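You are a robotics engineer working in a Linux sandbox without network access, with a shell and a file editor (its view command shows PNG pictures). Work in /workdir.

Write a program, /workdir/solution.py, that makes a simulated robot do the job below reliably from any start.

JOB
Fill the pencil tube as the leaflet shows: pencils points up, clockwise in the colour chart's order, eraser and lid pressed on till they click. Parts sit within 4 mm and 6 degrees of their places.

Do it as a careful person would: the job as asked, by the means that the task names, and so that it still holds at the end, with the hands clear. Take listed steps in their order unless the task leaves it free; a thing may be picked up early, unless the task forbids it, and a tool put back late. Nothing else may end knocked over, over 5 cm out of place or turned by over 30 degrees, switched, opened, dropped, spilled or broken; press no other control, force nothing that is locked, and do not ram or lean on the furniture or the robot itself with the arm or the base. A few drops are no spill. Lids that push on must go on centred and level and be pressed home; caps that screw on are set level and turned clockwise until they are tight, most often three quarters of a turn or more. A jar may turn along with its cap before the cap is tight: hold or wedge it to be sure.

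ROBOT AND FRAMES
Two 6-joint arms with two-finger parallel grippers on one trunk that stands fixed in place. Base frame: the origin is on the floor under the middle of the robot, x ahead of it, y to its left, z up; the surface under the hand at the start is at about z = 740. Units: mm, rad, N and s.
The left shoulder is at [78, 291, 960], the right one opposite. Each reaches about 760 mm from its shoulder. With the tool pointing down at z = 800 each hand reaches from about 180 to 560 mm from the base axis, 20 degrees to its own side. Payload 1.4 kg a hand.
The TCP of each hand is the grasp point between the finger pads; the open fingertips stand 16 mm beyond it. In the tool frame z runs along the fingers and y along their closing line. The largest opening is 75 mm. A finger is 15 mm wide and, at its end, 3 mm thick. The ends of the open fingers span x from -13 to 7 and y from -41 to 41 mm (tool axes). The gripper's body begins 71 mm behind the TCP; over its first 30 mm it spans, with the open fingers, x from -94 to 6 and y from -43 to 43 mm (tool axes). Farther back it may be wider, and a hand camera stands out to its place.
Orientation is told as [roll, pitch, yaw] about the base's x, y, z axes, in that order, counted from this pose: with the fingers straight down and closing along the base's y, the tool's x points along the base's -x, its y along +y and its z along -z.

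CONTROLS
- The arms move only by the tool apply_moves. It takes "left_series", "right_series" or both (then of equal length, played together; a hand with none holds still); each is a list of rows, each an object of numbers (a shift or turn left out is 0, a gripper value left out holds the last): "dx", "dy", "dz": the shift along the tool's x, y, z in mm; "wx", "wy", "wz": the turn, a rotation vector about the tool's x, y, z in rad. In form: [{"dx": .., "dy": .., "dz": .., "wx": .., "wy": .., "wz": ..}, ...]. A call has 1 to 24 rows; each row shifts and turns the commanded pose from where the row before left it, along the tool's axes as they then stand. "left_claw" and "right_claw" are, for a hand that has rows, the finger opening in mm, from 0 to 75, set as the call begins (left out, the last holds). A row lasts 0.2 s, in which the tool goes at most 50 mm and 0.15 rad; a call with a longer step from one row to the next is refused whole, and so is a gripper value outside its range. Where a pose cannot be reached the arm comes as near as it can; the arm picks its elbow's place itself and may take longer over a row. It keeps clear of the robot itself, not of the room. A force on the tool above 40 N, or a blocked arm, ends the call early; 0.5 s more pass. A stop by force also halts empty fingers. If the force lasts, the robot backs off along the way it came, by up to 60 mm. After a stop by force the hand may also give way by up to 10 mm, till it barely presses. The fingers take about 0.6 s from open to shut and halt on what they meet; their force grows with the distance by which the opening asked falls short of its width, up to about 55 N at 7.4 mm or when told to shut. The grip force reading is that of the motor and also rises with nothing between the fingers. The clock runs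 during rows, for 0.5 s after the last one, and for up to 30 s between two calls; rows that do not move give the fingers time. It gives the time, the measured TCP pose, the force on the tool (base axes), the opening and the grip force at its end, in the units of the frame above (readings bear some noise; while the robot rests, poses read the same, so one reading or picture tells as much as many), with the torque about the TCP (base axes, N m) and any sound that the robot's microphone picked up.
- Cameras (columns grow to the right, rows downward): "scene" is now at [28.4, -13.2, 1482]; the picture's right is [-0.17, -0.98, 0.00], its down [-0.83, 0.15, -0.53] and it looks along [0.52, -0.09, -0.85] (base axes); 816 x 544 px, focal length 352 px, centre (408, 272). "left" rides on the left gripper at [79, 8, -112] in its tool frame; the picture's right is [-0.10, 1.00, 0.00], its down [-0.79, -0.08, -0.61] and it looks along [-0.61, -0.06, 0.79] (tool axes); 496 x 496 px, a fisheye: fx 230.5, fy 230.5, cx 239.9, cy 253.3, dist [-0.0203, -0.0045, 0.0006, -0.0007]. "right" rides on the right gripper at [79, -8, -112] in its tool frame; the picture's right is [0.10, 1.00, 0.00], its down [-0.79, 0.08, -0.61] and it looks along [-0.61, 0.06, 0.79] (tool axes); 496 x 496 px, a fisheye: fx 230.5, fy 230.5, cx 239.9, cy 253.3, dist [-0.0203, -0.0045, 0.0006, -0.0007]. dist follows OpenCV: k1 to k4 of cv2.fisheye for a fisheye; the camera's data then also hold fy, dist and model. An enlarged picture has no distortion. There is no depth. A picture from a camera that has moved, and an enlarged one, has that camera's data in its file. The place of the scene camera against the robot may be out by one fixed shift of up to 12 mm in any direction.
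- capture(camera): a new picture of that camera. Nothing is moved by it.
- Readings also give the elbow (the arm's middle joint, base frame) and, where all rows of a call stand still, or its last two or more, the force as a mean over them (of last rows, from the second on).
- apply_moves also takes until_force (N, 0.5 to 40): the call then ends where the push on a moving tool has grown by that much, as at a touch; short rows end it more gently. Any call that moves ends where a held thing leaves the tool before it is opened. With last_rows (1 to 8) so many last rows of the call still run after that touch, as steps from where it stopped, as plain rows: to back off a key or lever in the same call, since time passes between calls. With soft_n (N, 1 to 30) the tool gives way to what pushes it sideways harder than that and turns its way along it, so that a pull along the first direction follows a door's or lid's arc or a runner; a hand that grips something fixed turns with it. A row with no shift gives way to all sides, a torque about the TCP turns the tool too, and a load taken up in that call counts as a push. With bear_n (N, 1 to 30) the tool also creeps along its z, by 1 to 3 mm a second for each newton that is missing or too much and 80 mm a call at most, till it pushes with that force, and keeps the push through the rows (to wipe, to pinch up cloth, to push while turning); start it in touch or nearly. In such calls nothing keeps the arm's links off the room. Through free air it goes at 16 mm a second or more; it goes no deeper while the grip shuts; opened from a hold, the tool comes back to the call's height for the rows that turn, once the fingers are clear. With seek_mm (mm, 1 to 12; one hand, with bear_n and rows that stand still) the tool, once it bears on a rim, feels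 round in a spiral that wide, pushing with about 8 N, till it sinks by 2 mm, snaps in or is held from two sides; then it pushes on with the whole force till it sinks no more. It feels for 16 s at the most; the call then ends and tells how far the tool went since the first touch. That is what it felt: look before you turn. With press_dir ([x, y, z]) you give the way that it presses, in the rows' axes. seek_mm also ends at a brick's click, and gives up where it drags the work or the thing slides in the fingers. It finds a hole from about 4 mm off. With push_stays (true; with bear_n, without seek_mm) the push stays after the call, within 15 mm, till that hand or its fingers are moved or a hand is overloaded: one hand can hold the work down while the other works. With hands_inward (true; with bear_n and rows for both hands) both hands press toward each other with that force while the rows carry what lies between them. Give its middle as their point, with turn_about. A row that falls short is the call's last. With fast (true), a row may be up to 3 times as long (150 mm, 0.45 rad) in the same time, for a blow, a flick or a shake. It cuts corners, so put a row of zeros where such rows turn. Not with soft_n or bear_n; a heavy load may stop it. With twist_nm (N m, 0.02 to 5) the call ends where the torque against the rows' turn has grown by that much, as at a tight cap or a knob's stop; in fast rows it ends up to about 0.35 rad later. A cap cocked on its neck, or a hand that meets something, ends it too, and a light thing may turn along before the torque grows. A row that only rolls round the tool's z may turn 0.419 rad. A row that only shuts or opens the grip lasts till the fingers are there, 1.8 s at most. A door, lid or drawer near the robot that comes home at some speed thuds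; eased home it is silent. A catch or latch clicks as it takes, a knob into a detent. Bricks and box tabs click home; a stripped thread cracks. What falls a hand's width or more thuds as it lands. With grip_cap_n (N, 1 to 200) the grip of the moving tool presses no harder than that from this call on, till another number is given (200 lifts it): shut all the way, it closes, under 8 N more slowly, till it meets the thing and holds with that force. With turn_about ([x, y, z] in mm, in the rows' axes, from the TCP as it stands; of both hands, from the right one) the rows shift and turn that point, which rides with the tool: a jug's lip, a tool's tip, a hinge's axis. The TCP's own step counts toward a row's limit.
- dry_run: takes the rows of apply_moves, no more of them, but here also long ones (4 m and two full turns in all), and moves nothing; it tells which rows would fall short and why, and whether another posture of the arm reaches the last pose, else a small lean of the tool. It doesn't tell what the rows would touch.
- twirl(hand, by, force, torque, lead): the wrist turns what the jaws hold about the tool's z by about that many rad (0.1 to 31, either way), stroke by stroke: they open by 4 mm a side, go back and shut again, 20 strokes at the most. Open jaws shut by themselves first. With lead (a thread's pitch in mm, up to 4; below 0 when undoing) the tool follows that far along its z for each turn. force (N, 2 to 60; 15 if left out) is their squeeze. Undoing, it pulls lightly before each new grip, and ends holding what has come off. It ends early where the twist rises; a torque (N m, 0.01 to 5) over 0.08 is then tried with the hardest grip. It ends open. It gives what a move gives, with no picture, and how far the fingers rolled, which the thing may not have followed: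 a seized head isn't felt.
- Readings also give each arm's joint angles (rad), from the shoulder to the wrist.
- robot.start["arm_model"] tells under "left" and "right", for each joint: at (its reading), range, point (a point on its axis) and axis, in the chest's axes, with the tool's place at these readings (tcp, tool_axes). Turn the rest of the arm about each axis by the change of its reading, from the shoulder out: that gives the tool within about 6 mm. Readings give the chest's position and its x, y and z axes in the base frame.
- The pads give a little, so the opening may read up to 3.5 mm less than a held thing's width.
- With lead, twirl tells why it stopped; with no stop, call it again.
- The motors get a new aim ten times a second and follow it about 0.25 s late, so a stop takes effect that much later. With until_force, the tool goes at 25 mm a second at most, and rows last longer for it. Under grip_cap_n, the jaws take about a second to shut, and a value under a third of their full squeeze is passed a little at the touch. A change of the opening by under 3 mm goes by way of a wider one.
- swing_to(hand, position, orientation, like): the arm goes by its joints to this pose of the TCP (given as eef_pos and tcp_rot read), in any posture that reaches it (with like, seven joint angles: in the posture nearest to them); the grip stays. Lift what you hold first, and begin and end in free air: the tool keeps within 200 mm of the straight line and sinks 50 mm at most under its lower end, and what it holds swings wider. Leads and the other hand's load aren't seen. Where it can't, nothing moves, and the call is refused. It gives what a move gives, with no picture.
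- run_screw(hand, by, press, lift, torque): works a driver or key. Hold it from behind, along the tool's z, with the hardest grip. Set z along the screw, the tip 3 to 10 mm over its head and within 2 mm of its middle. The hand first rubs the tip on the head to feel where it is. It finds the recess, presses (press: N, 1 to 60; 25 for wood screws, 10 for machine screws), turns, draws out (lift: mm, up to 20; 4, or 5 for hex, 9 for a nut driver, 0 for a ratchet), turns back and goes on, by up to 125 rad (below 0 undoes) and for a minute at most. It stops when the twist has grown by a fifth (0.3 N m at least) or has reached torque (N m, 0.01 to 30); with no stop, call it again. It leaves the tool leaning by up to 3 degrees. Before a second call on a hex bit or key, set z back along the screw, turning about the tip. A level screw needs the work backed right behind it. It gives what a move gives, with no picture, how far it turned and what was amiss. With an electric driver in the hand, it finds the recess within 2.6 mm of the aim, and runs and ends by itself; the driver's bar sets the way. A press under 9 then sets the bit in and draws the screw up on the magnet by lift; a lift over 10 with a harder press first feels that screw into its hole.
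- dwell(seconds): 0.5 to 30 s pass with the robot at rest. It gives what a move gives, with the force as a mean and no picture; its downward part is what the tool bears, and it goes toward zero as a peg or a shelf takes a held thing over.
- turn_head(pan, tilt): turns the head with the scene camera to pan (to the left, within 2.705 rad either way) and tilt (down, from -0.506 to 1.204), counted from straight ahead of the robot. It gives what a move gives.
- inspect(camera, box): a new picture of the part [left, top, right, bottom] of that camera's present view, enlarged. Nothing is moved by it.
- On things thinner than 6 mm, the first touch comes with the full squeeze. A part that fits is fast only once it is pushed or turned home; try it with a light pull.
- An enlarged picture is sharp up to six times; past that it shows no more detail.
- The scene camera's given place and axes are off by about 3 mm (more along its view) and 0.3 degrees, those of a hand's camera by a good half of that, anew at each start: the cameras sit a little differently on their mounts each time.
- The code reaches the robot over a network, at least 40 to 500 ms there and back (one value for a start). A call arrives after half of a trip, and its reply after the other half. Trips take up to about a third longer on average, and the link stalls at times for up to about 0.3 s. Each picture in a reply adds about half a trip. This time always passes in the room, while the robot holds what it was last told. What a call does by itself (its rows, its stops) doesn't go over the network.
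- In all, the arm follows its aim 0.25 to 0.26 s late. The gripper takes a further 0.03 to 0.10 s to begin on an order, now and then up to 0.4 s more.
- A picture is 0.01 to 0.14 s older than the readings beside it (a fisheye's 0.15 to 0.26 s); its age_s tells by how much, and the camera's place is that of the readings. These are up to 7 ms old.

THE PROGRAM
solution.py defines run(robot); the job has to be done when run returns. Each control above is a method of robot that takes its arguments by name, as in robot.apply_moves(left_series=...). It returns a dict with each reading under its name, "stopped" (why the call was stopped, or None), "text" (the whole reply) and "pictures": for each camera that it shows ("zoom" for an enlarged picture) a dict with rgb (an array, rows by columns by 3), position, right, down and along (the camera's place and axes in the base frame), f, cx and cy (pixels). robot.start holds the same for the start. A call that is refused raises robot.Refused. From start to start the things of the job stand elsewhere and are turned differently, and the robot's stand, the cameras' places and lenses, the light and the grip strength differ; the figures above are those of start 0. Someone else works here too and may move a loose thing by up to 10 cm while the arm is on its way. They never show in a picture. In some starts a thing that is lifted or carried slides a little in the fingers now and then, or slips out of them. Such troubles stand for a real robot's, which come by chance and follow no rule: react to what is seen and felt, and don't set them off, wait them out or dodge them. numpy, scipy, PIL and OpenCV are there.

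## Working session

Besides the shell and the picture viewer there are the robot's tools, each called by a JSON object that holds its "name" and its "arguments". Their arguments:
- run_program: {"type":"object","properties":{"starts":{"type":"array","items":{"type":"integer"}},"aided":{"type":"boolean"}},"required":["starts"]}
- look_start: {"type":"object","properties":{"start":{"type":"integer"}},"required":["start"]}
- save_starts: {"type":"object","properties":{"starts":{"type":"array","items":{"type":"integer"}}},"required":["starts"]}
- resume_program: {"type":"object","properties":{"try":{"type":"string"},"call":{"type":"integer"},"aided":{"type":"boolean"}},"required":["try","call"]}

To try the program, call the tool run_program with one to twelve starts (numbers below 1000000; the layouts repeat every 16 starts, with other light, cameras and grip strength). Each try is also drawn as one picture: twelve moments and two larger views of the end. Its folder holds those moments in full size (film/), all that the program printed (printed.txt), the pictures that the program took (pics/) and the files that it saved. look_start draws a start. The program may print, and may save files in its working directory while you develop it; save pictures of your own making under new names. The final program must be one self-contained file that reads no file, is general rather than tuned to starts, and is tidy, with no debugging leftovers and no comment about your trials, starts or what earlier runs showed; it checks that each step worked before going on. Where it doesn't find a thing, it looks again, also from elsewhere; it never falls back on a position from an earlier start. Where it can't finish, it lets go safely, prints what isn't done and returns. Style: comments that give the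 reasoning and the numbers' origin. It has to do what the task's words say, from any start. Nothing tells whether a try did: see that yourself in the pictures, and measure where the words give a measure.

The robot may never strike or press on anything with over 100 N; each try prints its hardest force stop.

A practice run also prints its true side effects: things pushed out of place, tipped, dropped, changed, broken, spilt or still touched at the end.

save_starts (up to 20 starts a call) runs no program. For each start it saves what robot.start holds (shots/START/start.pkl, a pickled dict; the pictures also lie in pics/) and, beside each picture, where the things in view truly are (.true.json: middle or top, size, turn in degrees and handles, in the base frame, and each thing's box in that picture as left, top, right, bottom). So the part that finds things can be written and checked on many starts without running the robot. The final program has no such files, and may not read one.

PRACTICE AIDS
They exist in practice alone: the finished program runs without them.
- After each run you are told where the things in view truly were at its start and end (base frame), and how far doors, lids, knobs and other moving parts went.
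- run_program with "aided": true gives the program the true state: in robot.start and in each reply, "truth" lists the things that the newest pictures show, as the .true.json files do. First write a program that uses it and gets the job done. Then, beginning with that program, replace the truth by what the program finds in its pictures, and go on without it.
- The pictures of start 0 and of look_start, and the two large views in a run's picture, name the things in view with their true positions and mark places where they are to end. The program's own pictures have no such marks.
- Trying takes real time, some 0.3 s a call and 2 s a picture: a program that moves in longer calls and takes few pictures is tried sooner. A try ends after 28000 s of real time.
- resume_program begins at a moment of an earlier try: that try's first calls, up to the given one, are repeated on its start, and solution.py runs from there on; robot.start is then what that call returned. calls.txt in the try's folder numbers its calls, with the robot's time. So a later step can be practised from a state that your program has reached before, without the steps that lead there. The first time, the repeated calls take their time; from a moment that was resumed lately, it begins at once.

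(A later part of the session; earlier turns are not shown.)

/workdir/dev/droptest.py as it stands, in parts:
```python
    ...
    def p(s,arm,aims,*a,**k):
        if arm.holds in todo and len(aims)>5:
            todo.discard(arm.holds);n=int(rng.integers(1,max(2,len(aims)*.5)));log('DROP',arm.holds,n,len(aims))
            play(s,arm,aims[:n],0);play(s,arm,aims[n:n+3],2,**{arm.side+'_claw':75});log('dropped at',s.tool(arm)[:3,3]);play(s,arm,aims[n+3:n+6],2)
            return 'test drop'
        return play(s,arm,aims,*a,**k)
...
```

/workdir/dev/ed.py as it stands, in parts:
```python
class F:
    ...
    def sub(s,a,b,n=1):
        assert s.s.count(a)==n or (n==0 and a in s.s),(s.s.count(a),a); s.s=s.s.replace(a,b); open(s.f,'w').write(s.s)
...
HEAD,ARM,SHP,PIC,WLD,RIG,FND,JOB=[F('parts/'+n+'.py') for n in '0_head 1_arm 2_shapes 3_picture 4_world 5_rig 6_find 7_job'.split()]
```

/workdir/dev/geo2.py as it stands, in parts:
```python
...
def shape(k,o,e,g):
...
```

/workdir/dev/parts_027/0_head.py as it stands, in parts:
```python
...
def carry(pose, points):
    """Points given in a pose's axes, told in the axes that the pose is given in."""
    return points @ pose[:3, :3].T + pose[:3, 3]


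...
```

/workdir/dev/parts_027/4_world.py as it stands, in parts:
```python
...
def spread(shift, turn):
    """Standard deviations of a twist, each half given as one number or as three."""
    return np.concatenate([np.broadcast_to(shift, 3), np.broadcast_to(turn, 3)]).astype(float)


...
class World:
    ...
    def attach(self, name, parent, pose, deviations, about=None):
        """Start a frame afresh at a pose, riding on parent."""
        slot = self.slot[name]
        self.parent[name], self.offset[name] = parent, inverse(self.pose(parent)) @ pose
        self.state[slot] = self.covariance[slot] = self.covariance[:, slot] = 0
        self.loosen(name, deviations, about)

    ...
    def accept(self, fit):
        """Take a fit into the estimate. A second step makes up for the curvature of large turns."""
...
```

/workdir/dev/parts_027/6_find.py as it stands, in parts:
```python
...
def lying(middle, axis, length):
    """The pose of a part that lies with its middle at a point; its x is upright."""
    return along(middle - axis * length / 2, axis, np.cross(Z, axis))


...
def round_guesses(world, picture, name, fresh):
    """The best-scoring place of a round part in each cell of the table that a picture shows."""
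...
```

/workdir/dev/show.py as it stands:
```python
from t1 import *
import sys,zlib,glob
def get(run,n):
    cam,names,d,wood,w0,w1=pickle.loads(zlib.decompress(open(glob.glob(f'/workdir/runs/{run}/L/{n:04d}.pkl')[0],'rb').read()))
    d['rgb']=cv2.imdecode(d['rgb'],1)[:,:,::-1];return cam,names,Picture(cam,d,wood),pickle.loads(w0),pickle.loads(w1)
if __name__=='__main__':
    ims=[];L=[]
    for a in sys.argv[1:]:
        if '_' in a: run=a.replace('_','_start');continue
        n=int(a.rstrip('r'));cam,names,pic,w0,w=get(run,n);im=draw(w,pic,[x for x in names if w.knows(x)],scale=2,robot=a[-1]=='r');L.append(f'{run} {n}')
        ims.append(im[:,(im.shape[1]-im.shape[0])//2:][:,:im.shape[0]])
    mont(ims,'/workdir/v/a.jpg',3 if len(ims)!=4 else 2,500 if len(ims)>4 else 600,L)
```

View /workdir/v/a.jpg

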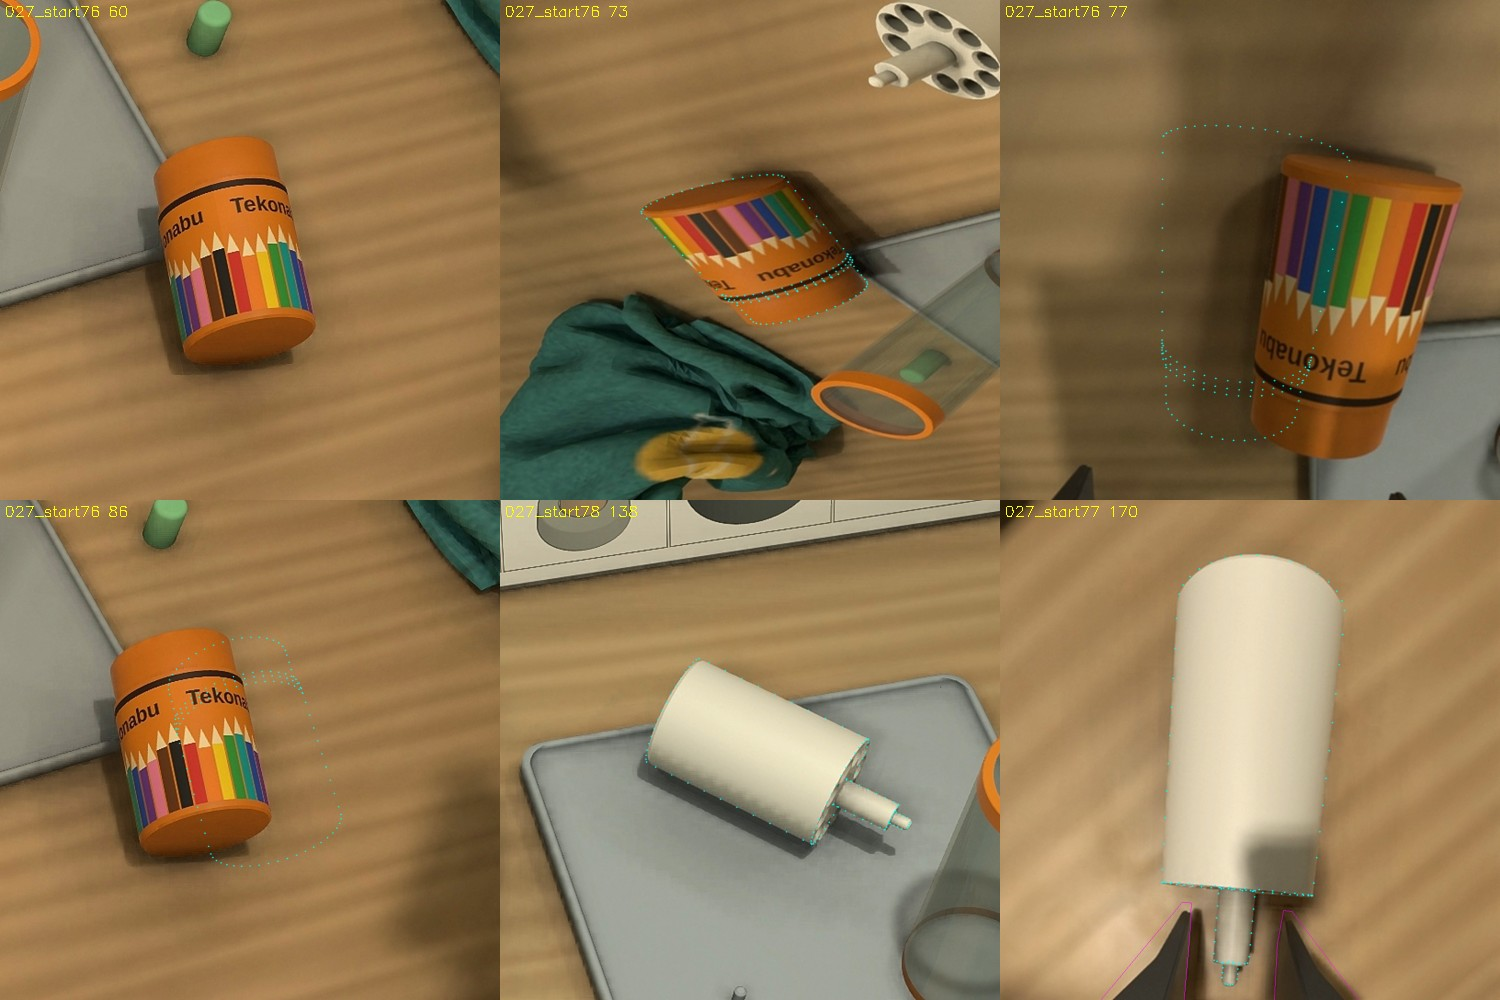

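```bash
cd /workdir/dev; export OMP_NUM_THREADS=1; cat > ln.py <<'E'
from show import *
import re,os
part=int(sys.argv[1]);C=[]
for d in sorted(glob.glob('/workdir/runs/02[2-7]_start*')):
    seen=False;k=0
    for l in open(d+'/log.txt'):
        if '== fit' in l: seen=True
        m=re.match(r'(\d+) CONFIRM (tube|insert|eraser|lid) (\w+) g(\S+)',l)
        if m and seen and k<6 and (m[3]=='True' or float(m[4])>.7): C.append((os.path.basename(d),int(m[1]),m[2],m[3]));k+=1
for run,n,name,ok in C[part::2]:
    try: cam,names,pic,w0,w1=get(run,n)
    except Exception: continue
    G=list(round_guesses(w0,pic,name,lambda p:p[...,2]>0))
    if not G: continue
    g=max(G,key=lambda g:g.score);o=[]
    for lean in(.02,.05,.08):
        best=None
        for pose in g.poses:
            w=pickle.loads(pickle.dumps(w0));w.attach(name,None,pose,spread((6,6,3),(lean,lean,.1)),g.place);f=w.fit(pic,name)
            if f:
                w.accept(f);r=(f.quality+.6*f.paint,f.quality,w.pose(name)[2,2],carry(w.pose(name),Z*SHAPES[name].height/2)[2]);best=max(best or r,r)
        o.append('q%.2f up%5.2f z%.0f'%best[1:] if best else '-')
    print(run,n,name,ok,cam,' | '.join(o),flush=True)
E
(timeout 500 python3 ln.py 0 > /tmp/a0 &  timeout 500 python3 ln.py 1 > /tmp/a1; wait); sort /tmp/a0 /tmp/a1
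```

```text
022_start0 154 insert True scene q0.66 up 0.06 z764 | q0.64 up 0.07 z766 | q0.70 up 0.11 z767
022_start0 73 tube True scene q0.89 up 1.00 z786 | q0.90 up 1.00 z786 | q0.89 up 1.00 z786
022_start1 126 insert True scene q0.85 up-0.01 z765 | q0.85 up-0.01 z765 | q0.85 up-0.01 z765
022_start1 156 insert True scene q0.81 up-0.00 z766 | q0.82 up-0.00 z766 | q0.81 up-0.00 z766
022_start1 58 tube True scene q0.88 up 1.00 z786 | q0.88 up 1.00 z786 | q0.88 up 1.00 z786
022_start15 149 insert True scene q0.60 up 0.02 z767 | q0.60 up 0.05 z767 | q0.65 up 0.06 z766
022_start15 58 tube True scene q0.84 up 1.00 z786 | q0.84 up 1.00 z786 | q0.83 up 1.00 z786
022_start4 124 insert True scene q0.87 up 0.00 z763 | q0.89 up 0.00 z763 | q0.90 up 0.00 z763
022_start4 148 insert True scene q0.84 up-0.00 z763 | q0.85 up-0.00 z764 | q0.87 up-0.00 z764
022_start4 172 insert True scene q0.84 up-0.00 z764 | q0.89 up-0.00 z763 | q0.88 up 0.00 z763
022_start4 195 insert True scene q0.85 up-0.00 z764 | q0.88 up-0.00 z764 | q0.88 up-0.00 z764
022_start4 219 insert True scene q0.64 up-0.00 z769 | q0.60 up-0.01 z769 | q0.52 up-0.07 z768
022_start4 58 tube True scene q0.92 up 1.00 z789 | q0.92 up 1.00 z789 | q0.92 up 1.00 z789
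023_start35 54 tube True scene q0.89 up 1.00 z789 | q0.91 up 1.00 z789 | q0.91 up 1.00 z789
023_start49 49 tube True scene q0.85 up 1.00 z787 | q0.84 up 1.00 z787 | q0.86 up 1.00 z787
024_start55 49 tube True scene q0.87 up 1.00 z787 | q0.87 up 1.00 z787 | q0.85 up 1.00 z787
024_start57 183 eraser True scene q0.91 up-0.00 z750 | q0.88 up-0.01 z750 | q0.86 up 0.04 z751
026_start105 194 eraser True scene q0.76 up-0.01 z750 | q0.76 up-0.02 z750 | q0.93 up-0.02 z750
026_start105 203 eraser True left q0.94 up 0.01 z749 | q0.84 up-0.02 z750 | q0.91 up 0.01 z749
026_start66 48 tube True scene q0.84 up 1.00 z789 | q0.85 up 1.00 z789 | q0.86 up 1.00 z789
027_start76 60 tube False scene q0.51 up 0.01 z772 | q0.82 up 0.15 z772 | q0.90 up 0.16 z773
027_start76 61 tube False scene q0.53 up-0.00 z772 | q0.80 up 0.15 z772 | q0.86 up 0.16 z772
027_start76 62 tube False scene q0.50 up-0.01 z772 | q0.51 up-0.00 z774 | q0.87 up 0.16 z772
027_start76 72 tube False left q0.47 up 0.02 z771 | q0.75 up 0.13 z772 | q0.50 up 0.16 z772
027_start76 73 tube True left q0.68 up 0.04 z771 | q0.64 up 0.13 z772 | q0.77 up 0.15 z772
027_start76 95 tube False scene q0.51 up 0.01 z771 | q0.79 up 0.15 z772 | q0.87 up 0.16 z772
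027_start77 135 insert True scene q0.90 up-0.01 z764 | q0.91 up-0.01 z764 | q0.90 up-0.01 z764
027_start77 195 insert True scene q0.84 up-0.01 z766 | q0.84 up-0.01 z766 | q0.84 up-0.01 z766
027_start77 278 eraser True scene q0.85 up 1.00 z754 | q0.85 up 1.00 z755 | q0.88 up 1.00 z755
027_start77 344 lid True scene q0.71 up 0.02 z773 | q0.89 up 0.04 z783 | q0.89 up 0.04 z782
027_start77 66 tube True scene q0.97 up 1.00 z785 | q0.96 up 1.00 z785 | q0.93 up 1.00 z785
027_start78 138 insert True scene q0.77 up-0.01 z767 | q0.80 up-0.03 z768 | q0.79 up-0.03 z768
027_start78 62 tube True scene q0.85 up 1.00 z786 | q0.84 up 1.00 z786 | q0.83 up 1.00 z786
027_start79 165 insert True scene q0.92 up-0.01 z768 | q0.92 up-0.01 z768 | q0.92 up-0.01 z768
027_start79 278 eraser True scene q0.91 up 1.00 z754 | q0.85 up 1.00 z754 | q0.93 up 1.00 z755
027_start79 359 lid True scene q0.90 up-0.03 z771 | q0.93 up-0.05 z772 | q0.88 up-0.05 z773
027_start79 64 tube True scene q0.86 up-0.01 z770 | q0.84 up-0.01 z770 | q0.85 up-0.01 z770
```

```bash
cd /workdir/dev; grep -n "round_guesses" -A32 parts/6_find.py | head -90; cat build.sh; wc -l sol.py
```

```text
33:def round_guesses(world, picture, name, fresh):
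34-    """The best-scoring place of a round part in each cell of the table that a picture shows."""
35-    back, hidden = inverse(world.pose(picture.camera)), world.blinds(picture.camera)
36-    shape, cell = SHAPES[name], 80
37-    rests, lean = [np.eye(4)], 0.003
38-    if fresh and name != "holder":
39-        ways = circle(1, 0, int(shape.height / 3) + 8)  # from one to the next, its ends move 8 mm at most
40-        rests, lean = rests + [lying(Z * shape.radius, way, shape.height) for way in ways], 0.02
41-    # The holder stands on the table, which fixes all heights; the rest may be 6 mm up, in a tray.
42-    lift = 0 if name == "holder" else 3
43-    deviations = spread((6, 6, max(lift, 0.3)), (lean, lean, 0.1))
44-    turns = np.radians((0, 12, 24)) if shape.marks else [0]  # the holes repeat every 36 degrees
45-    for middle in table_grid(cell) + Z * lift:
46-        if not picture.shows(carry(back, middle), -40):
47-            continue
48-        pixel = np.linalg.norm(carry(back, middle)) / picture.focal
49-        step = max((4 if fresh else 2.5) * pixel, 2.0)
50-        steps = np.arange(-cell / 2, cell / 2 + step, step)
51-        shifts = np.array(list(itertools.product(steps, steps, [0])))
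52-        trials = [best_shift(world, picture, name, shifted(rest, middle), shifts, fresh) for rest in rests]
53-        scores, poses = zip(*sorted(trials, key=lambda trial: -trial[0])[:5])
54-        place = carry(poses[0], Z * shape.height / 2)
55-        if scores[0] and not hidden(place[None], name)[0]:
56-            poses = [pose @ frame(turn=Z * turn) for pose in poses for turn in turns]
57-            yield Guess(scores[0], frame(place), poses, deviations, picture.camera)
58-
59-
60-def pencil_guesses(world, picture, name, fresh):
61-    """Where a picture shows a bar of a pencil's colour and length, in the racks or anywhere."""
62-    back = inverse(world.pose(picture.camera))
63-
64-    def like(points):
65-        return picture.like(name, carry(back, points))
--
145:                guessing = pencil_guesses if name in PENCILS else round_guesses
146-                guesses[name] += guessing(self.world, picture, name, fresh)
147-        return all([any(self.confirm(name, guess) for guess in self.likeliest(name, guesses[name]))
148-                    for name in names])
149-
150-    def likeliest(self, name, guesses):
151-        """The four best guesses that lie apart. A lost part is likelier near where it was."""
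152-        def merit(guess):
153-            place = guess.place[:3, 3]
154-            return guess.score - min(np.hypot(*(place - self.last_places.get(name, place))[:2]), 200) / 1000
155-        chosen = []
156-        for guess in sorted(guesses, key=merit, reverse=True):
157-            if all(np.linalg.norm((guess.place - other.place)[:3, 3]) > 16 for other in chosen):
158-                chosen.append(guess)
159-        return chosen[:4]
160-
161-    def confirm(self, name, guess):
162-        """Keep the one of a guess's poses that fits an enlarged picture best, if it fits well."""
163-        world, options = self.world, []
164-        skin = np.vstack([carry(pose, SHAPES[name].skin) for pose in guess.poses])
165-        picture = self.rig.picture(guess.camera, skin, 20)
166-        for pose in guess.poses:
167-            world.attach(name, None, pose, guess.deviations, guess.place)
168-            fit = world.fit(picture, name)
169-            if fit:
170-                point = pointed(picture, fit.start @ from_twist(fit.twist)) if name in PENCILS else 0
171-                options.append((fit.quality + 0.6 * fit.paint + 0.3 * point, pose, fit))
172-        world.forget(name)
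173-        if options:
174-            _, pose, fit = max(options, key=lambda option: option[0])
175-            if fit.quality > SURE_FIT:
176-                world.attach(name, None, pose, guess.deviations, guess.place)
177-                world.accept(fit)
#!/bin/bash
cd /workdir/dev; cat parts/*.py > sol.py
1937 sol.py
```

```bash
cd /workdir/dev; cat > /tmp/e.py <<'E'
from ed import *
FND.sub('''        rests, lean = rests + [lying(Z * shape.radius, way, shape.height) for way in ways], 0.02
''','''        rests += [lying(Z * shape.radius, way, shape.height) for way in ways]
        lean = 0.07  # rad: a fallen part may lie with one end on a tray's rim
''')
E
PYTHONPATH=. python3 /tmp/e.py; ./build.sh; sed -n 33,45p parts/6_find.py; cat parts/0_head.py parts/1_arm.py
```

```text
def round_guesses(world, picture, name, fresh):
    """The best-scoring place of a round part in each cell of the table that a picture shows."""
    back, hidden = inverse(world.pose(picture.camera)), world.blinds(picture.camera)
    shape, cell = SHAPES[name], 80
    rests, lean = [np.eye(4)], 0.003
    if fresh and name != "holder":
        ways = circle(1, 0, int(shape.height / 3) + 8)  # from one to the next, its ends move 8 mm at most
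        rests += [lying(Z * shape.radius, way, shape.height) for way in ways]
        lean = 0.07  # rad: a fallen part may lie with one end on a tray's rim
    # The holder stands on the table, which fixes all heights; the rest may be 6 mm up, in a tray.
    lift = 0 if name == "holder" else 3
    deviations = spread((6, 6, max(lift, 0.3)), (lean, lean, 0.1))
    turns = np.radians((0, 12, 24)) if shape.marks else [0]  # the holes repeat every 36 degrees
"""Fill the pencil tube as the leaflet shows.

Order of work: tube into the holder, insert into the tube, eraser onto the insert's pin,
ten pencils points up and clockwise in the chart's order, lid on.

The fits leave about a millimetre of play, while the arms' readings are off by several
millimetres and degrees. So one Kalman filter (World) holds the errors of the cameras and
arms together with the poses of all parts, and every picture corrects it by fitting the
parts' known outlines to the picture's edges. The arms (Arm) are steered joint by joint
against their friction. Job holds the steps and their checks.

Units: mm, rad, N, s. Poses are 4 x 4 matrices; a twist is a shift and a rotation vector.
"""
import itertools
from collections import namedtuple
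from contextlib import suppress
from functools import cached_property, partial

import cv2
import numpy as np
from scipy.ndimage import binary_erosion, gaussian_filter1d
from scipy.optimize import linear_sum_assignment
from scipy.spatial import ConvexHull
from scipy.spatial.transform import Rotation

X, Y, Z = np.eye(3)
ZERO = np.zeros(3)
TABLE = 740.0  # height of the table top, from the task; it defines the estimate's heights


class Setback(Exception):
    """A step did not work; the step is tried again from its beginning."""


# ------------------------------------------------------------------ rigid motions

def unit(v):
    return v / (np.linalg.norm(v, axis=-1, keepdims=True) + 1e-12)


def frame(shift=ZERO, turn=ZERO):
    """The pose with this position and this rotation vector."""
    pose = np.eye(4)
    pose[:3, :3] = cv2.Rodrigues(np.asarray(turn, float))[0]
    pose[:3, 3] = shift
    return pose


def from_axes(origin, x, y, z):
    return np.vstack([np.column_stack([x, y, z, origin]), [0, 0, 0, 1]])


def from_twist(twist):
    return frame(twist[:3], twist[3:])


def twist_of(pose):
    return np.concatenate([pose[:3, 3], cv2.Rodrigues(pose[:3, :3])[0].ravel()])


def inverse(pose):
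    back = np.eye(4)
    back[:3, :3] = pose[:3, :3].T
    back[:3, 3] = -pose[:3, 3] @ pose[:3, :3]
    return back


def carry(pose, points):
    """Points given in a pose's axes, told in the axes that the pose is given in."""
    return points @ pose[:3, :3].T + pose[:3, 3]


def shifted(pose, shift):
    moved = pose.copy()
    moved[:3, 3] += shift
    return moved


def adjoint(pose):
    """Maps a small twist in a pose's own axes to the same motion in the outer axes."""
    matrix = np.zeros((6, 6))
    matrix[:3, :3] = matrix[3:, 3:] = pose[:3, :3]
    matrix[:3, 3:] = np.cross(pose[:3, 3], pose[:3, :3].T).T
    return matrix


def along(origin, axis, across=Z):
    """A pose whose z runs along axis and whose y lies as near to across as it can."""
    x = unit(np.cross(across, axis))
    return from_axes(origin, x, np.cross(axis, x), axis)


def hand_pose(position, heading, tilt):
    """The tool with a level closing line, leaning by tilt from straight down toward heading."""
    return frame(position, Z * heading) @ frame(turn=Y * (np.pi - tilt))


def stands(pose):
    return pose[2, 2] > 0.7


def bearing(v):
    return np.arctan2(v[1], v[0])


def wrap(angle):
    return (angle + np.pi) % (2 * np.pi) - np.pi


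def circle(radius, height, count):
    angles = 2 * np.pi * np.arange(count) / count
    return np.column_stack([radius * np.cos(angles), radius * np.sin(angles), np.full(count, height)])


# ------------------------------------------------------------------ the arms

# Joint axes, the links after them and the ranges, as robot.start["arm_model"] tells them.
# The last link ends at the TCP. Angles count as for the right arm; the left is its mirror.
AXES = np.array([Z, Y, Y, Y, X, Z])
LINKS = np.array([[20, 0, 0], [0, 0, 264], [-60, 0, 245], [0, 0, 74], [0, 0, 0], [44, 0, 166.3]])
LOWER = np.array([-2.583, -1.536, 0.3, -1.536, -1.536, -2.059])
UPPER = np.array([3.019, 2.059, 3.054, 1.536, 1.536, 2.059])

# A joint moves only once its aim is this far ahead (rad, measured in small steps).
FRICTION = np.array([0.006, 0.022, 0.016, 0.018, 0.010, 0.009])
# Torque per radian of aim beyond that (N m, measured by pressing on the table).
STIFFNESS = np.array([70.0, 65.0, 75.0, 13.0, 11.0, 10.0])
# The soft wrist joints trail the others by about 0.09 s, which is this part of a row.
WRIST_LEAD = np.array([0, 0, 0, 0.45, 0.45, 0.45])


class Hull:
    """A convex piece of the robot: its faces for lines of sight, its skin for clearances."""

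    def __init__(self, corners):
        corners = np.array(corners, float)
        faces = np.unique(ConvexHull(corners).equations.round(4), axis=0)
        self.faces = np.resize(faces, (12, 4))  # repeated to one length, so that hulls stack
        halves = [(a + b) / 2 for a, b in itertools.combinations(corners, 2)]
        self.skin = np.unique(np.vstack([corners, halves]), axis=0)


def block(*ranges):
    return Hull(list(itertools.product(*ranges)))


# Pieces by the link that carries them (6 is the tool), from the task's figures and pictures.
PIECES = [(1, block((-33, 33), (-35, 35), (-30, 290))),
          (2, block((-88, 28), (-34, 34), (-28, 70))),
          (2, block((-86, -34), (-27, 27), (70, 272))),
          (3, block((-70, 30), (-32, 32), (0, 102))),
          (6, block((-74, -14), (-30, 30), (-166, -95))),
          (6, block((-94, 6), (-46, 46), (-101, -70))),
          (6, block((-22, 75), (-12, 12), (-134, -120))),
          (6, block((70, 102), (-21, 21), (-137, -106)))]
# A finger is a wedge: (x, thickness, z) of its corners, with the pad's face at y = 0.
FINGER = [(6.5, 3, 16), (-7.5, 3, 16), (10, 25, -69), (-89, 12, -69)]
FINGERS = {side: Hull([(x, side * y, z) for x, thick, z in FINGER for y in (0, thick)])
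           for side in (1, -1)}
HAND = np.vstack([hull.skin for link, hull in PIECES if link == 6])
# The robot keeps its hands out of these blocks (found with dry_run): beam, chest and shoulders.
TRUNK = [block((-200, 160), (-440, 440), (0, 850)), block((-200, 125), (-385, 385), (850, 1040))]


def chain(q):
    """Poses of the six links and of the tool, seen from the shoulder."""
    poses, pose, link = [], np.eye(4), ZERO
    for axis, angle, next_link in zip(AXES, q, LINKS):
        pose = pose @ frame(link, axis * angle)
        poses.append(pose)
        link = next_link
    return poses + [pose @ frame(link)]


def joints_for(pose):
    """Joint angles (elbow up) for a tool pose seen from the shoulder; None if too far."""
    wrist = carry(pose, -LINKS[5])
    swivel = bearing(wrist)
    rest = frame(turn=-Z * swivel) @ pose
    sway, pitch = -np.arcsin(np.clip(rest[1, 2], -1, 1)), np.arctan2(rest[0, 2], rest[2, 2])
    roll = bearing((frame(turn=-X * sway) @ frame(turn=-Y * pitch) @ rest)[:, 0])
    out = np.hypot(*wrist[:2]) - LINKS[0, 0] - LINKS[3, 2] * np.sin(pitch)
    up = wrist[2] - LINKS[3, 2] * np.cos(pitch)
    upper, fore = LINKS[1, 2], np.linalg.norm(LINKS[2])
    cosine = (out ** 2 + up ** 2 - upper ** 2 - fore ** 2) / (2 * upper * fore)
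    if abs(cosine) > 1:
        return None
    bend = np.arccos(cosine)
    shoulder = np.arctan2(out, up) - np.arctan2(fore * np.sin(bend), upper + fore * cosine)
    elbow = bend + np.arctan2(-LINKS[2, 0], LINKS[2, 2])
    return np.array([swivel, shoulder, elbow, wrap(pitch - shoulder - elbow), sway, roll])


def room_left(q):
    """How far the joint that is nearest to an end of its range can still turn."""
    return -1.0 if q is None else min((q - LOWER).min(), (UPPER - q).min())


class Arm:
    """What is read from one arm and what it was told."""

    def __init__(self, side, reply):
        self.side = side
        self.outward = 1 if side == "left" else -1
        self.shoulder = frame([60, 300 * self.outward, 960])
        self.read(reply)
        self.aim = self.q.copy()
        self.last_way = np.zeros(6)  # the way each joint last moved
        self.opening = self.width
        self.holds, self.parked = None, False
        self.unlearn()

    def read(self, reply):
        roll, pitch, yaw = reply[self.side + "_tcp_rot"]
        pose = (frame(reply[self.side + "_eef_pos"], Z * yaw) @ frame(turn=Y * pitch)
                @ frame(turn=X * roll) @ frame(turn=Y * np.pi))
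        self.q = joints_for(inverse(self.shoulder) @ pose)
        self.posture = list(reply[self.side + "_joint angles"])
        self.width = reply[self.side + "_width"]
        self.force = np.array(reply[self.side + "_force"])

    def trunk_gap(self, q):
        """How far the hand is from the trunk, or the wrist from the first axis, at these readings."""
        links = chain(q)
        hand = carry(self.shoulder @ links[-1], HAND)
        gaps = [(hand @ hull.faces[:, :3].T + hull.faces[:, 3]).max(1).min() for hull in TRUNK]
        return min(*gaps, (inverse(links[0]) @ links[4])[0, 3] - 20)  # over that axis the arm would flip

    def rows_through(self, aims):
        """Rows of apply_moves that take the commanded pose through these joint angles."""
        poses = [chain(q)[-1] for q in [self.aim] + list(aims)]
        return [dict(zip(("dx", "dy", "dz", "wx", "wy", "wz"), twist_of(inverse(a) @ b).tolist()))
                for a, b in zip(poses, poses[1:])]

    def ahead(self, step):
        """How far the aim has to lead each joint for it to move the way of step."""
        return np.where(step > 0, self.slack[1], -self.slack[-1])

    def unlearn(self):
        """Friction changes with the posture: far from where it was learnt, the mean is as good."""
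        self.slack = {1: FRICTION.copy(), -1: FRICTION.copy()}

    def learn(self, step):
        """After a free move, the aim's lead on each moved joint is its friction there."""
        for way, slack in self.slack.items():
            moved = step * way > 0
            lead = np.clip(way * (self.aim - self.q), 0.1 * FRICTION, 2.2 * FRICTION)
            slack[moved] += 0.7 * (lead - slack)[moved]


def between(a, b, stride, swing=0.125):
    """Even steps in the joints from a to b, in which the tool goes stride and turns swing at most."""
    count = 1
    while True:
        path = np.linspace(a, b, count + 1)
        poses = [chain(q)[-1] for q in path]
        steps = np.array([twist_of(inverse(p) @ r) for p, r in zip(poses, poses[1:])])
        excess = max(np.linalg.norm(steps[:, :3], axis=1).max() / stride,
                     np.linalg.norm(steps[:, 3:], axis=1).max() / swing)
        if excess <= 1:
            return list(path[1:])
        count = int(np.ceil(count * excess))
```

```bash
cd /workdir/dev; cat parts/2_shapes.py parts/3_picture.py
```

```text
# ------------------------------------------------------------------ the parts

Outline = namedtuple("Outline", "points tangents outward spins")
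SMOOTH, LINE = 0, 1  # a profile's corner shows only against the background, or always


class Shape:
    """A part that is round about its z axis, with z = 0 at its foot.

    profiles: runs of (radius, height, SMOOTH or LINE), outward along the underside, then up
    shells:   (inner radius, outer radius, foot, top) of what is solid and cannot be seen through
    clear:    further shells, which can be seen through
    paints:   (colour, points that show this colour from any side)
    marks:    circles (middle, radius) off the axis, which tell how the part is turned
    loose_edge: by how much the true outline may be wider or narrower all round
    pitch:    the distance between the points on long flanks
    """

    def __init__(self, profiles, shells, paints, clear=(), marks=(), loose_edge=0.03, pitch=12):
        self.profiles = [np.array(profile, float) for profile in profiles]
        self.shells = np.array(shells, float)
        self.paints = [(colour, np.array(points, float)) for colour, points in paints]
        self.marks, self.loose_edge, self.pitch = marks, loose_edge, pitch
        self.solids = np.array([*shells, *clear], float)
        self.radius, self.height = self.solids[:, 1].max(), self.solids[:, 3].max()
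        self.skin = np.vstack([circle(outer, z, int(outer / 2) + 3) for _, outer, foot, top in self.solids
                               for z in np.linspace(foot, top, int((top - foot) // 15) + 2)])

    def outline(self, eye):
        """Points on the lines that the part shows to an eye at this place, hidden or not."""
        rows = [row for profile in self.profiles for row in self.profile_lines(profile, eye)]
        for middle, radius in self.marks:
            if unit(eye - middle)[2] > 0.15:  # edge on, any straight line would pass for them
                rows += [(middle + radius * out, np.cross(Z, out), ZERO, middle) for out in circle(1, 0, 8)]
        return Outline(*np.array(rows).transpose(1, 0, 2))

    def profile_lines(self, profile, eye):
        toward, distance = unit(eye * [1, 1, 0]), np.hypot(*eye[:2])
        sideways = np.cross(Z, toward)
        corners = profile[:, :2]
        normals = unit(np.diff(corners, axis=0)[:, ::-1] * [1, -1])
        # A band of the surface faces the eye where slope * cos(angle from the eye's side) > least.
        slope = normals[:, 0] * distance
        least = normals[:, 0] * corners[:-1, 0] - normals[:, 1] * (eye[2] - corners[:-1, 1])
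        for k in np.flatnonzero(abs(least) < slope):  # bands that turn away: straight flanks
            cosine, run = least[k] / slope[k], corners[k + 1] - corners[k]
            length = np.linalg.norm(run)
            count = int(min(length / 1.5, 4 + length / self.pitch))
            for side in (1, -1):
                out = toward * cosine + sideways * side * np.sqrt(1 - cosine ** 2)
                for r, z in corners[k] + run * (np.arange(count)[:, None] + 0.5) / max(count, 1):
                    yield (out * r + Z * z, unit(out * run[0] + Z * run[1]),
                           out * normals[k, 0] + Z * normals[k, 1], ZERO)
        for k, (r, z, kind) in enumerate(profile[1:-1]):  # corners: arcs, with more points on wide ones
            count = 2 * int(4 * np.sqrt(r))
            angles = 2 * np.pi * (np.arange(count) + 0.5) / count
            before, after = slope[k:k + 2, None] * np.cos(angles) > least[k:k + 2, None]
            brink, normal = before != after, unit(normals[k] + normals[k + 1])
            outs = np.outer(np.cos(angles), toward) + np.outer(np.sin(angles), sideways)
            rounds = np.outer(np.cos(angles), sideways) - np.outer(np.sin(angles), toward)
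            for i in np.flatnonzero(brink | (before & (kind == LINE))):
                yield outs[i] * r + Z * z, rounds[i], (outs[i] * normal[0] + Z * normal[1]) * brink[i], ZERO

    def hides(self, points, eye, margin):
        """Which points (own axes) lie behind the part, grown by margin, as seen from eye."""
        inner, outer, foot, top = (self.shells + margin * np.array([-1, 1, -1, 1])).T[:, :, None]
        ray = eye - points
        rise = np.where(abs(ray[:, 2]) < 1e-6, 1e-6, ray[:, 2])
        first, last = np.sort(np.clip((np.array([foot, top]) - points[:, 2]) / rise, 0, 1), axis=0)
        nearest = -(points[:, :2] * ray[:, :2]).sum(1) / ((ray[:, :2] ** 2).sum(1) + 1e-9)
        at_first, at_last, at_nearest = (np.linalg.norm(points[:, :2] + t[..., None] * ray[:, :2], axis=-1)
                                         for t in (first, last, np.clip(nearest, first, last)))
        return ((last > first) & (at_nearest < outer) & (np.maximum(at_first, at_last) > inner)).any(0)

    def distance(self, points):
        """The least distance of points (own axes) from the part, taken as solid."""
        _, outer, foot, top = self.solids.T[:, :, None]
        beside = np.hypot(points[:, 0], points[:, 1]) - outer
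        beyond = np.maximum(foot - points[:, 2], points[:, 2] - top)
        return np.hypot(np.maximum(beside, 0), np.maximum(beyond, 0)).min()


def on_axis(*heights):
    return [(0, 0, z) for z in heights]


# Colours as red, green and blue over those of the table's wood in the same camera, which
# takes out the light and the camera's cast. All sizes were measured in enlarged pictures.
COLOURS = {"red": (0.9, 0.31, 0.34), "orange": (1.1, 0.69, 0.31), "yellow": (1.12, 1.1, 0.27),
           "green": (0.31, 0.85, 0.51), "teal": (0.21, 0.9, 1.18), "blue": (0.27, 0.47, 1.35),
           "purple": (0.54, 0.39, 1.1), "pink": (1.1, 0.73, 1.24), "brown": (0.52, 0.4, 0.34),
           "black": (0.23, 0.27, 0.31), "stone": (0.64, 0.8, 1.05), "card": (0.98, 0.65, 0.26),
           "ivory": (0.97, 1.09, 1.3), "rubber": (0.59, 1.05, 1.02), "cedar": (1.05, 1.05, 1.03),
           "wood": (1.0, 1.0, 1.0)}
# Clockwise from above, as the colour chart prints them and as steps 5 to 7 of the leaflet list them.
PENCILS = ("red", "orange", "yellow", "green", "teal", "blue", "purple", "pink", "brown", "black")
STANDING = (0.8, 0.72, 0.63)  # an upright pencil gets less light, and more of it from the wood
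HOLES = circle(18.6, 79.8, 10)  # the holes' mouths in the insert, anticlockwise

SHAPES = {
    "holder": Shape([[(0, 0, SMOOTH), (57.5, 0, SMOOTH), (57.5, 26.1, SMOOTH), (56.3, 28.9, SMOOTH),
                      (53.5, 30, SMOOTH), (30.7, 30, LINE), (29.9, 27, SMOOTH), (29.9, 9.4, LINE),
                      (0, 9.4, SMOOTH)]],
                    [(30.7, 57.5, 0, 27), (30.7, 55, 27, 30)], [("stone", circle(44, 30, 12))]),
    "tube": Shape([[(0, 0, SMOOTH), (28.6, 0, SMOOTH), (28.6, 62.6, LINE), (28.6, 65.6, LINE),
                    (28.6, 68, SMOOTH), (27.0, 68, SMOOTH), (27.0, 88, SMOOTH), (25.6, 88, LINE),
                    (25.6, 2, SMOOTH)]],
                  [(25.6, 28.6, 0, 68), (25.6, 27.0, 68, 88), (0, 25.6, 0, 2)],
                  [("card", circle(26.6, 80, 12))]),
    "insert": Shape([[(0, 0, SMOOTH), (24.8, 0, SMOOTH), (24.8, 79.8, LINE), (6.05, 79.8, SMOOTH),
                      (6.05, 104, SMOOTH), (2.6, 104, SMOOTH), (2.6, 111, SMOOTH), (1.6, 112, SMOOTH),
                      (0, 112, SMOOTH)]],
                    [(0, 24.8, 0, 79.8), (0, 6.05, 79.8, 104), (0, 2.6, 104, 112)],
                    [("ivory", on_axis(10, 20, 30, 40, 85, 92, 99))],
                    marks=[(hole, 5.55) for hole in HOLES]),
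    "eraser": Shape([[(2.6, 1.5, SMOOTH), (3.8, 0, LINE), (7.7, 0, SMOOTH), (8.5, 0.8, SMOOTH),
                      (8.5, 21.5, SMOOTH), (7.8, 23.3, SMOOTH), (6.0, 24, SMOOTH), (0, 24, SMOOTH)]],
                    [(0, 8.5, 0, 22), (0, 7, 22, 24)], [("rubber", on_axis(2, 7, 12, 17, 22))]),
    "lid": Shape([[(27.3, 0.4, SMOOTH), (29.2, 0.4, SMOOTH), (29.2, 5.3, LINE), (29.2, 6, SMOOTH)],
                  [(29.3, 113, SMOOTH), (29.3, 114, LINE), (29.3, 122, SMOOTH), (25.4, 122, LINE),
                   (25.4, 120, SMOOTH)]],
                 [(27.3, 29.2, 0.4, 5.3), (25.4, 29.3, 114, 122)], [("card", circle(27.3, 120, 12))],
                 clear=[(27.3, 29.3, 5.3, 114)]),
}
# A pencil is six-sided, 7 mm over the flats and 8 over the corners, so its flanks are loose.
# Its paint is sampled across its width, or the edge of a facet could pass for a flank.
SHAFT = np.tile(circle(2.6, 0, 5), (5, 1)) + on_axis(*np.linspace(4, 148, 25))
SHAPES.update({
    name: Shape([[(0, 0, SMOOTH), (2.8, 0, SMOOTH), (3.7, 0.9, SMOOTH), (3.7, 156.8, LINE),
                  (0.4, 175, SMOOTH), (0, 175, SMOOTH)]],
                [(0, 3.8, 0, 157), (0, 0.5, 157, 175)],
                [(name, SHAFT), ("cedar", on_axis(162, 166))],
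                loose_edge=0.25, pitch=7) for name in PENCILS})


# ------------------------------------------------------------------ pictures

DIRECTIONS = 8  # edge directions that are told apart in the coarse search


def colour_features(tint):
    """Hue and brightness of colours, scaled so that shading moves them by about 1."""
    total = tint.sum(-1, keepdims=True) + 0.05
    return np.concatenate([tint / total / 0.07, np.log(total) / 0.6], axis=-1)


class Picture:
    """One picture, with its lens and the maps that the outline search reads."""

    def __init__(self, camera, data, wood=None):
        self.camera = camera
        self.pose = from_axes(data["position"], data["right"], data["down"], data["along"])
        self.pose = from_twist(twist_of(self.pose))  # the axes come rounded: square them up
        self.focal, self.centre = data["f"], np.array([data["cx"], data["cy"]])
        self.fisheye = data["dist"] if data.get("model") == "fisheye" else None
        self.rgb = data["rgb"].astype(np.float32)
        self.size = np.array(self.rgb.shape[1::-1])
        self.wood = self.wood_colour() if wood is None else wood
        self.likenesses = {}

    def project(self, points):
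        """Pixels of points given in the camera's axes."""
        across, depth = points[..., :2], np.maximum(points[..., 2:], 1)
        if self.fisheye is None:
            return across * (self.focal / depth) + self.centre
        radius = np.linalg.norm(across, axis=-1, keepdims=True) + 1e-9
        angle = np.arctan2(radius, depth)
        bent = angle * np.polyval([*self.fisheye[::-1], 1], angle ** 2)
        return across * (self.focal * bent / radius) + self.centre

    def cells(self, points):
        """Columns and rows of the pixels nearest to points given in the camera's axes."""
        pixels = np.moveaxis(self.project(points), -1, 0)
        return [np.clip(values + 0.5, 0, size - 1).astype(int) for values, size in zip(pixels, self.size)]

    def like(self, colour, points):
        """0 to 1 for points in the camera's axes: how like this colour the picture is there."""
        x, y = self.cells(points)
        return self.likeness(colour)[y, x] / 255

    def share(self, pencil, points):
        """The share of points (camera's axes) whose colour is more like this pencil's than any other's."""
        x, y = self.cells(points)
        chart = colour_features(np.array([COLOURS[name] for name in PENCILS]) * STANDING)
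        nearest = np.linalg.norm(self.features[y, x][:, None] - chart, axis=-1).argmin(1)
        return np.mean(nearest == PENCILS.index(pencil))

    def shows(self, points, border=4):
        """Which points (camera's axes) fall into the picture; a fisheye ends 61 degrees out."""
        pixels = self.project(points)
        inside = ((pixels > border) & (pixels < self.size - 1 - border)).all(-1)
        return inside & (unit(points)[..., 2] > np.cos(np.radians(61)))

    def sample(self, pixels):
        return cv2.remap(self.rgb, pixels.astype(np.float32), None, cv2.INTER_LINEAR,
                         borderMode=cv2.BORDER_REPLICATE)

    def wood_colour(self):
        """The usual colour among the warm, moderately saturated spots of the table in view."""
        spots = carry(inverse(self.pose), table_grid(10))
        colours = self.sample(self.project(spots[self.shows(spots)])[None])[0] + 1
        steps = -np.diff(np.log(colours), axis=1)
        return np.median(colours[((steps > 0.1) & (steps < 0.65)).all(1)], axis=0)

    @cached_property
    def features(self):
        return colour_features(cv2.GaussianBlur(self.rgb, (0, 0), 0.6) / self.wood)

    def likeness(self, colour):
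        """Map of how like this colour the pixels are, 0 to 255."""
        if colour not in self.likenesses:
            gap = self.features - colour_features(np.float32(COLOURS[colour]))
            squares = np.einsum("ijk,ijk->ij", gap, gap)
            self.likenesses[colour] = (255 * np.exp(-0.5 * squares)).astype(np.uint8)
        return self.likenesses[colour]

    @cached_property
    def edge_maps(self):
        """For each direction, a map of how clearly an edge runs that way, 0 to 255."""
        smooth = cv2.GaussianBlur(self.rgb, (0, 0), 0.8)
        dx, dy = (cv2.Sobel(smooth, -1, *order, scale=1 / 8) for order in ((1, 0), (0, 1)))
        xx, yy, xy = (np.einsum("ijk,ijk->ij", a, b) for a, b in ((dx, dx), (dy, dy), (dx, dy)))
        scale = 1 / (xx + yy + self.faint ** 2)
        plus, cross = (xx - yy) * scale, 2 * xy * scale  # the gradient's doubled angle
        doubled = 2 * np.pi * np.arange(DIRECTIONS) / DIRECTIONS
        return [cv2.addWeighted(plus, 400 * np.cos(a), cross, 400 * np.sin(a), -145, dtype=cv2.CV_8U)
                for a in doubled]

    @property
    def faint(self):
        """The gradient (levels per pixel) that the wood's grain and the noise reach."""
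        return 0.018 * self.wood.mean()

    def edges_near(self, pixels, normals, reach):
        """For each pixel the offset along its normal to the likeliest edge, and its clearness."""
        offsets = np.arange(-np.ceil(reach) - 2, np.ceil(reach) + 2.1, 0.5)
        line = pixels[:, None] + offsets[:, None] * normals[:, None]
        tangents = (normals[:, ::-1] * [1, -1])[:, None]
        strip = np.mean([self.sample(line + k * tangents) for k in (-1.5, 0, 1.5)], axis=0)
        slope = 2 * np.linalg.norm(gaussian_filter1d(strip, 1.4, axis=1, order=1), axis=2)
        before, here, after = slope[:, :-2], slope[:, 1:-1], slope[:, 2:]
        peak = (here >= before) & (here > after) & (abs(offsets[1:-1]) <= reach)
        best = np.argmax(peak * here * np.exp(-(offsets[1:-1] / reach) ** 2), axis=1)
        peak, before, here, after = (a[np.arange(len(best)), best] for a in (peak, before, here, after))
        between_samples = 0.25 * (before - after) / np.minimum(before - 2 * here + after, -1e-6)
        return ((offsets[1:-1][best] + between_samples) * peak,
                peak * here ** 2 / (here ** 2 + self.faint ** 2))


def table_grid(step):
    """Spots on the table wherever an arm could work, out to 780 mm from a shoulder."""
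    x, y = np.meshgrid(np.arange(230, 800, step), np.arange(-720, 560, step))
    spots = np.column_stack([x.ravel(), y.ravel(), np.full(x.size, TABLE)])
    return spots[np.hypot(spots[:, 0] - 60, abs(spots[:, 1]) - 300) < 780]


def point_motions(outline):
    """How each outline point moves with a twist of its part; turning a round part moves none."""
    motions = np.zeros((len(outline.points), 3, 6))
    motions[:, :, :3] = np.eye(3)
    for k, (axis, arms) in enumerate(zip((X, Y, Z), (outline.points, outline.points, outline.spins))):
        motions[:, :, 3 + k] = np.cross(axis, arms)
    return motions


def in_picture(picture, pose, outline):
    """Pixels and unit normals of an outline, and the normal shifts per twist and per swelling."""
    points = carry(pose, outline.points)
    pixels = picture.project(points)
    per_mm = np.dstack([picture.project(points + 0.1 * axis) - pixels for axis in pose[:3, :3].T]) / 0.1
    normals = unit(np.einsum("nij,nj->ni", per_mm, outline.tangents))[:, ::-1] * [1, -1]
    across = np.einsum("ni,nij->nj", normals, per_mm)
    swelling = np.sign((across * outline.outward).sum(1)) * np.linalg.norm(across, axis=1)
    return pixels, normals, np.einsum("nj,njk->nk", across, point_motions(outline)), swelling


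def pencil_foot(picture, pose, seen):
    """Where a pencil's own colour ends: pixels per twist and pixels missing. None if it is not plain.

    The flanks fit as well at any length, and the foot's outline is lost among other edges.
    """
    eye, heights = inverse(pose)[:3, 3], np.arange(-40, 60, 0.5)
    aside = unit(np.cross(Z, eye))
    # Three lines run on the pencil and two beside it.
    lines = np.outer(heights, Z) + np.outer((-2, 0, 2, -6.5, 6.5), aside)[:, None]
    # What comes within 7 mm of the axis, as the insert under the foot does, hides none of the pencil.
    plain = np.all([seen(line + 7 * unit(eye)) for line in lines[:3]], axis=0)
    plain = binary_erosion(plain, iterations=6)
    body = plain & (heights > 10)
    if body.sum() < 16:
        return None
    colours = colour_features(picture.sample(picture.project(carry(pose, lines))) / picture.wood)
    own = np.median(colours[:3, body], axis=1, keepdims=True)
    # Along a pencil the colour strays by 0.6 at most; what lies beyond it differs by 1.2 or more.
    votes = np.clip(2 - np.median(np.linalg.norm(colours[:3] - own, axis=-1), axis=0) / 0.45, -1, 1)
    alike = np.linalg.norm(colours[3:] - own[1], axis=-1).max(0) < 0.9  # a ground of the same colour
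    sums = np.cumsum(votes * plain * ~(alike & (votes > 0)))
    end = sums.argmin()
    # A true end is one sharp step, while a shadow on the shaft sets in gently.
    below, above = (colours[:3].take(end + way * np.arange(2, 7), 1, mode="clip").mean(1)
                    for way in (-1, 1))
    if np.ptp(heights[sums < sums.min() + 5]) > 12 or np.median(np.linalg.norm(above - below, axis=1)) < 1:
        return None
    expected = 0.4 - 2.4 * abs(eye[2]) / np.hypot(*eye[:2])  # seen aslant, the rim reaches past the axis
    slope = in_picture(picture, pose, Outline(*np.array([[Z * expected], [aside], [ZERO], [ZERO]])))[2][0]
    return slope, slope[2] * (heights[end] - expected)


class Template:
    """A part's outline and paint at one pose, to be scored at many poses near it."""

    def __init__(self, picture, pose, outline, paints):
        _, normals, self.shifts, _ = in_picture(picture, pose, outline)
        direction = np.round(np.arctan2(normals[:, 1], normals[:, 0]) * DIRECTIONS / np.pi) % DIRECTIONS
        self.picture = picture
        self.maps = picture.edge_maps + [picture.likeness(colour) for colour, _ in paints]
        self.layers = np.concatenate([direction] + [np.full(len(spots), DIRECTIONS + k)
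                                                    for k, (_, spots) in enumerate(paints)]).astype(int)
        points = np.vstack([outline.points] + [spots for _, spots in paints])
        painted = self.layers >= DIRECTIONS
        self.weights = np.where(painted, 0.3 / max(painted.sum(), 1), 0.7 / len(normals)) / 255
        spins = np.vstack([outline.spins, np.zeros((painted.sum(), 3))])
        self.points = carry(pose, points)
        self.motions = pose[:3, :3] @ point_motions(Outline(points, None, None, spins))

    def scores(self, twists, leeway):
        """0 to 1 for each twist, letting every point miss by up to leeway pixels."""
        moved = self.points + (twists @ self.motions.reshape(-1, 6).T).reshape(len(twists), -1, 3)
        x, y = self.picture.cells(moved)
        left, top = max(x.min() - leeway, 0), max(y.min() - leeway, 0)
        window = np.s_[top:y.max() + leeway + 1, left:x.max() + leeway + 1]
        brush = np.ones((2 * leeway + 1,) * 2, np.uint8)
        maps = np.array([cv2.dilate(layer[window], brush) for layer in self.maps])
        return maps[self.layers, y - top, x - left] @ self.weights

    def search(self, covariance, count=1500):
        """The best twist within a covariance: a swarm of trials, drawn ever closer together."""
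        random = np.random.default_rng(0)
        root = np.linalg.cholesky(covariance)
        modes = root @ np.linalg.svd(self.shifts @ root, full_matrices=False)[2].T
        sweep = np.percentile(abs(self.shifts @ modes), 95, axis=0) + 1e-9  # pixels per sigma
        leeway = 1
        while np.prod(np.maximum(2.5 * sweep / leeway, 1)) > count:
            leeway = int(leeway * 1.3) + 1
        count = int(np.clip(20 * np.prod(np.maximum(2.5 * sweep / leeway, 1)), 200, count))
        trials = 1.4 * random.standard_normal((count, len(sweep)))
        while True:
            merit = self.scores(trials @ modes.T, leeway) - 0.004 * (trials ** 2).sum(1)
            best = trials[np.argsort(-merit)[:count // 12]]
            if leeway == 0:
                return modes @ best[0]
            scatter = np.minimum(0.6 * leeway / sweep, 0.5) * random.standard_normal((11, *best.shape))
            trials, leeway = np.vstack([best, *(best + scatter)]), leeway // 2
```

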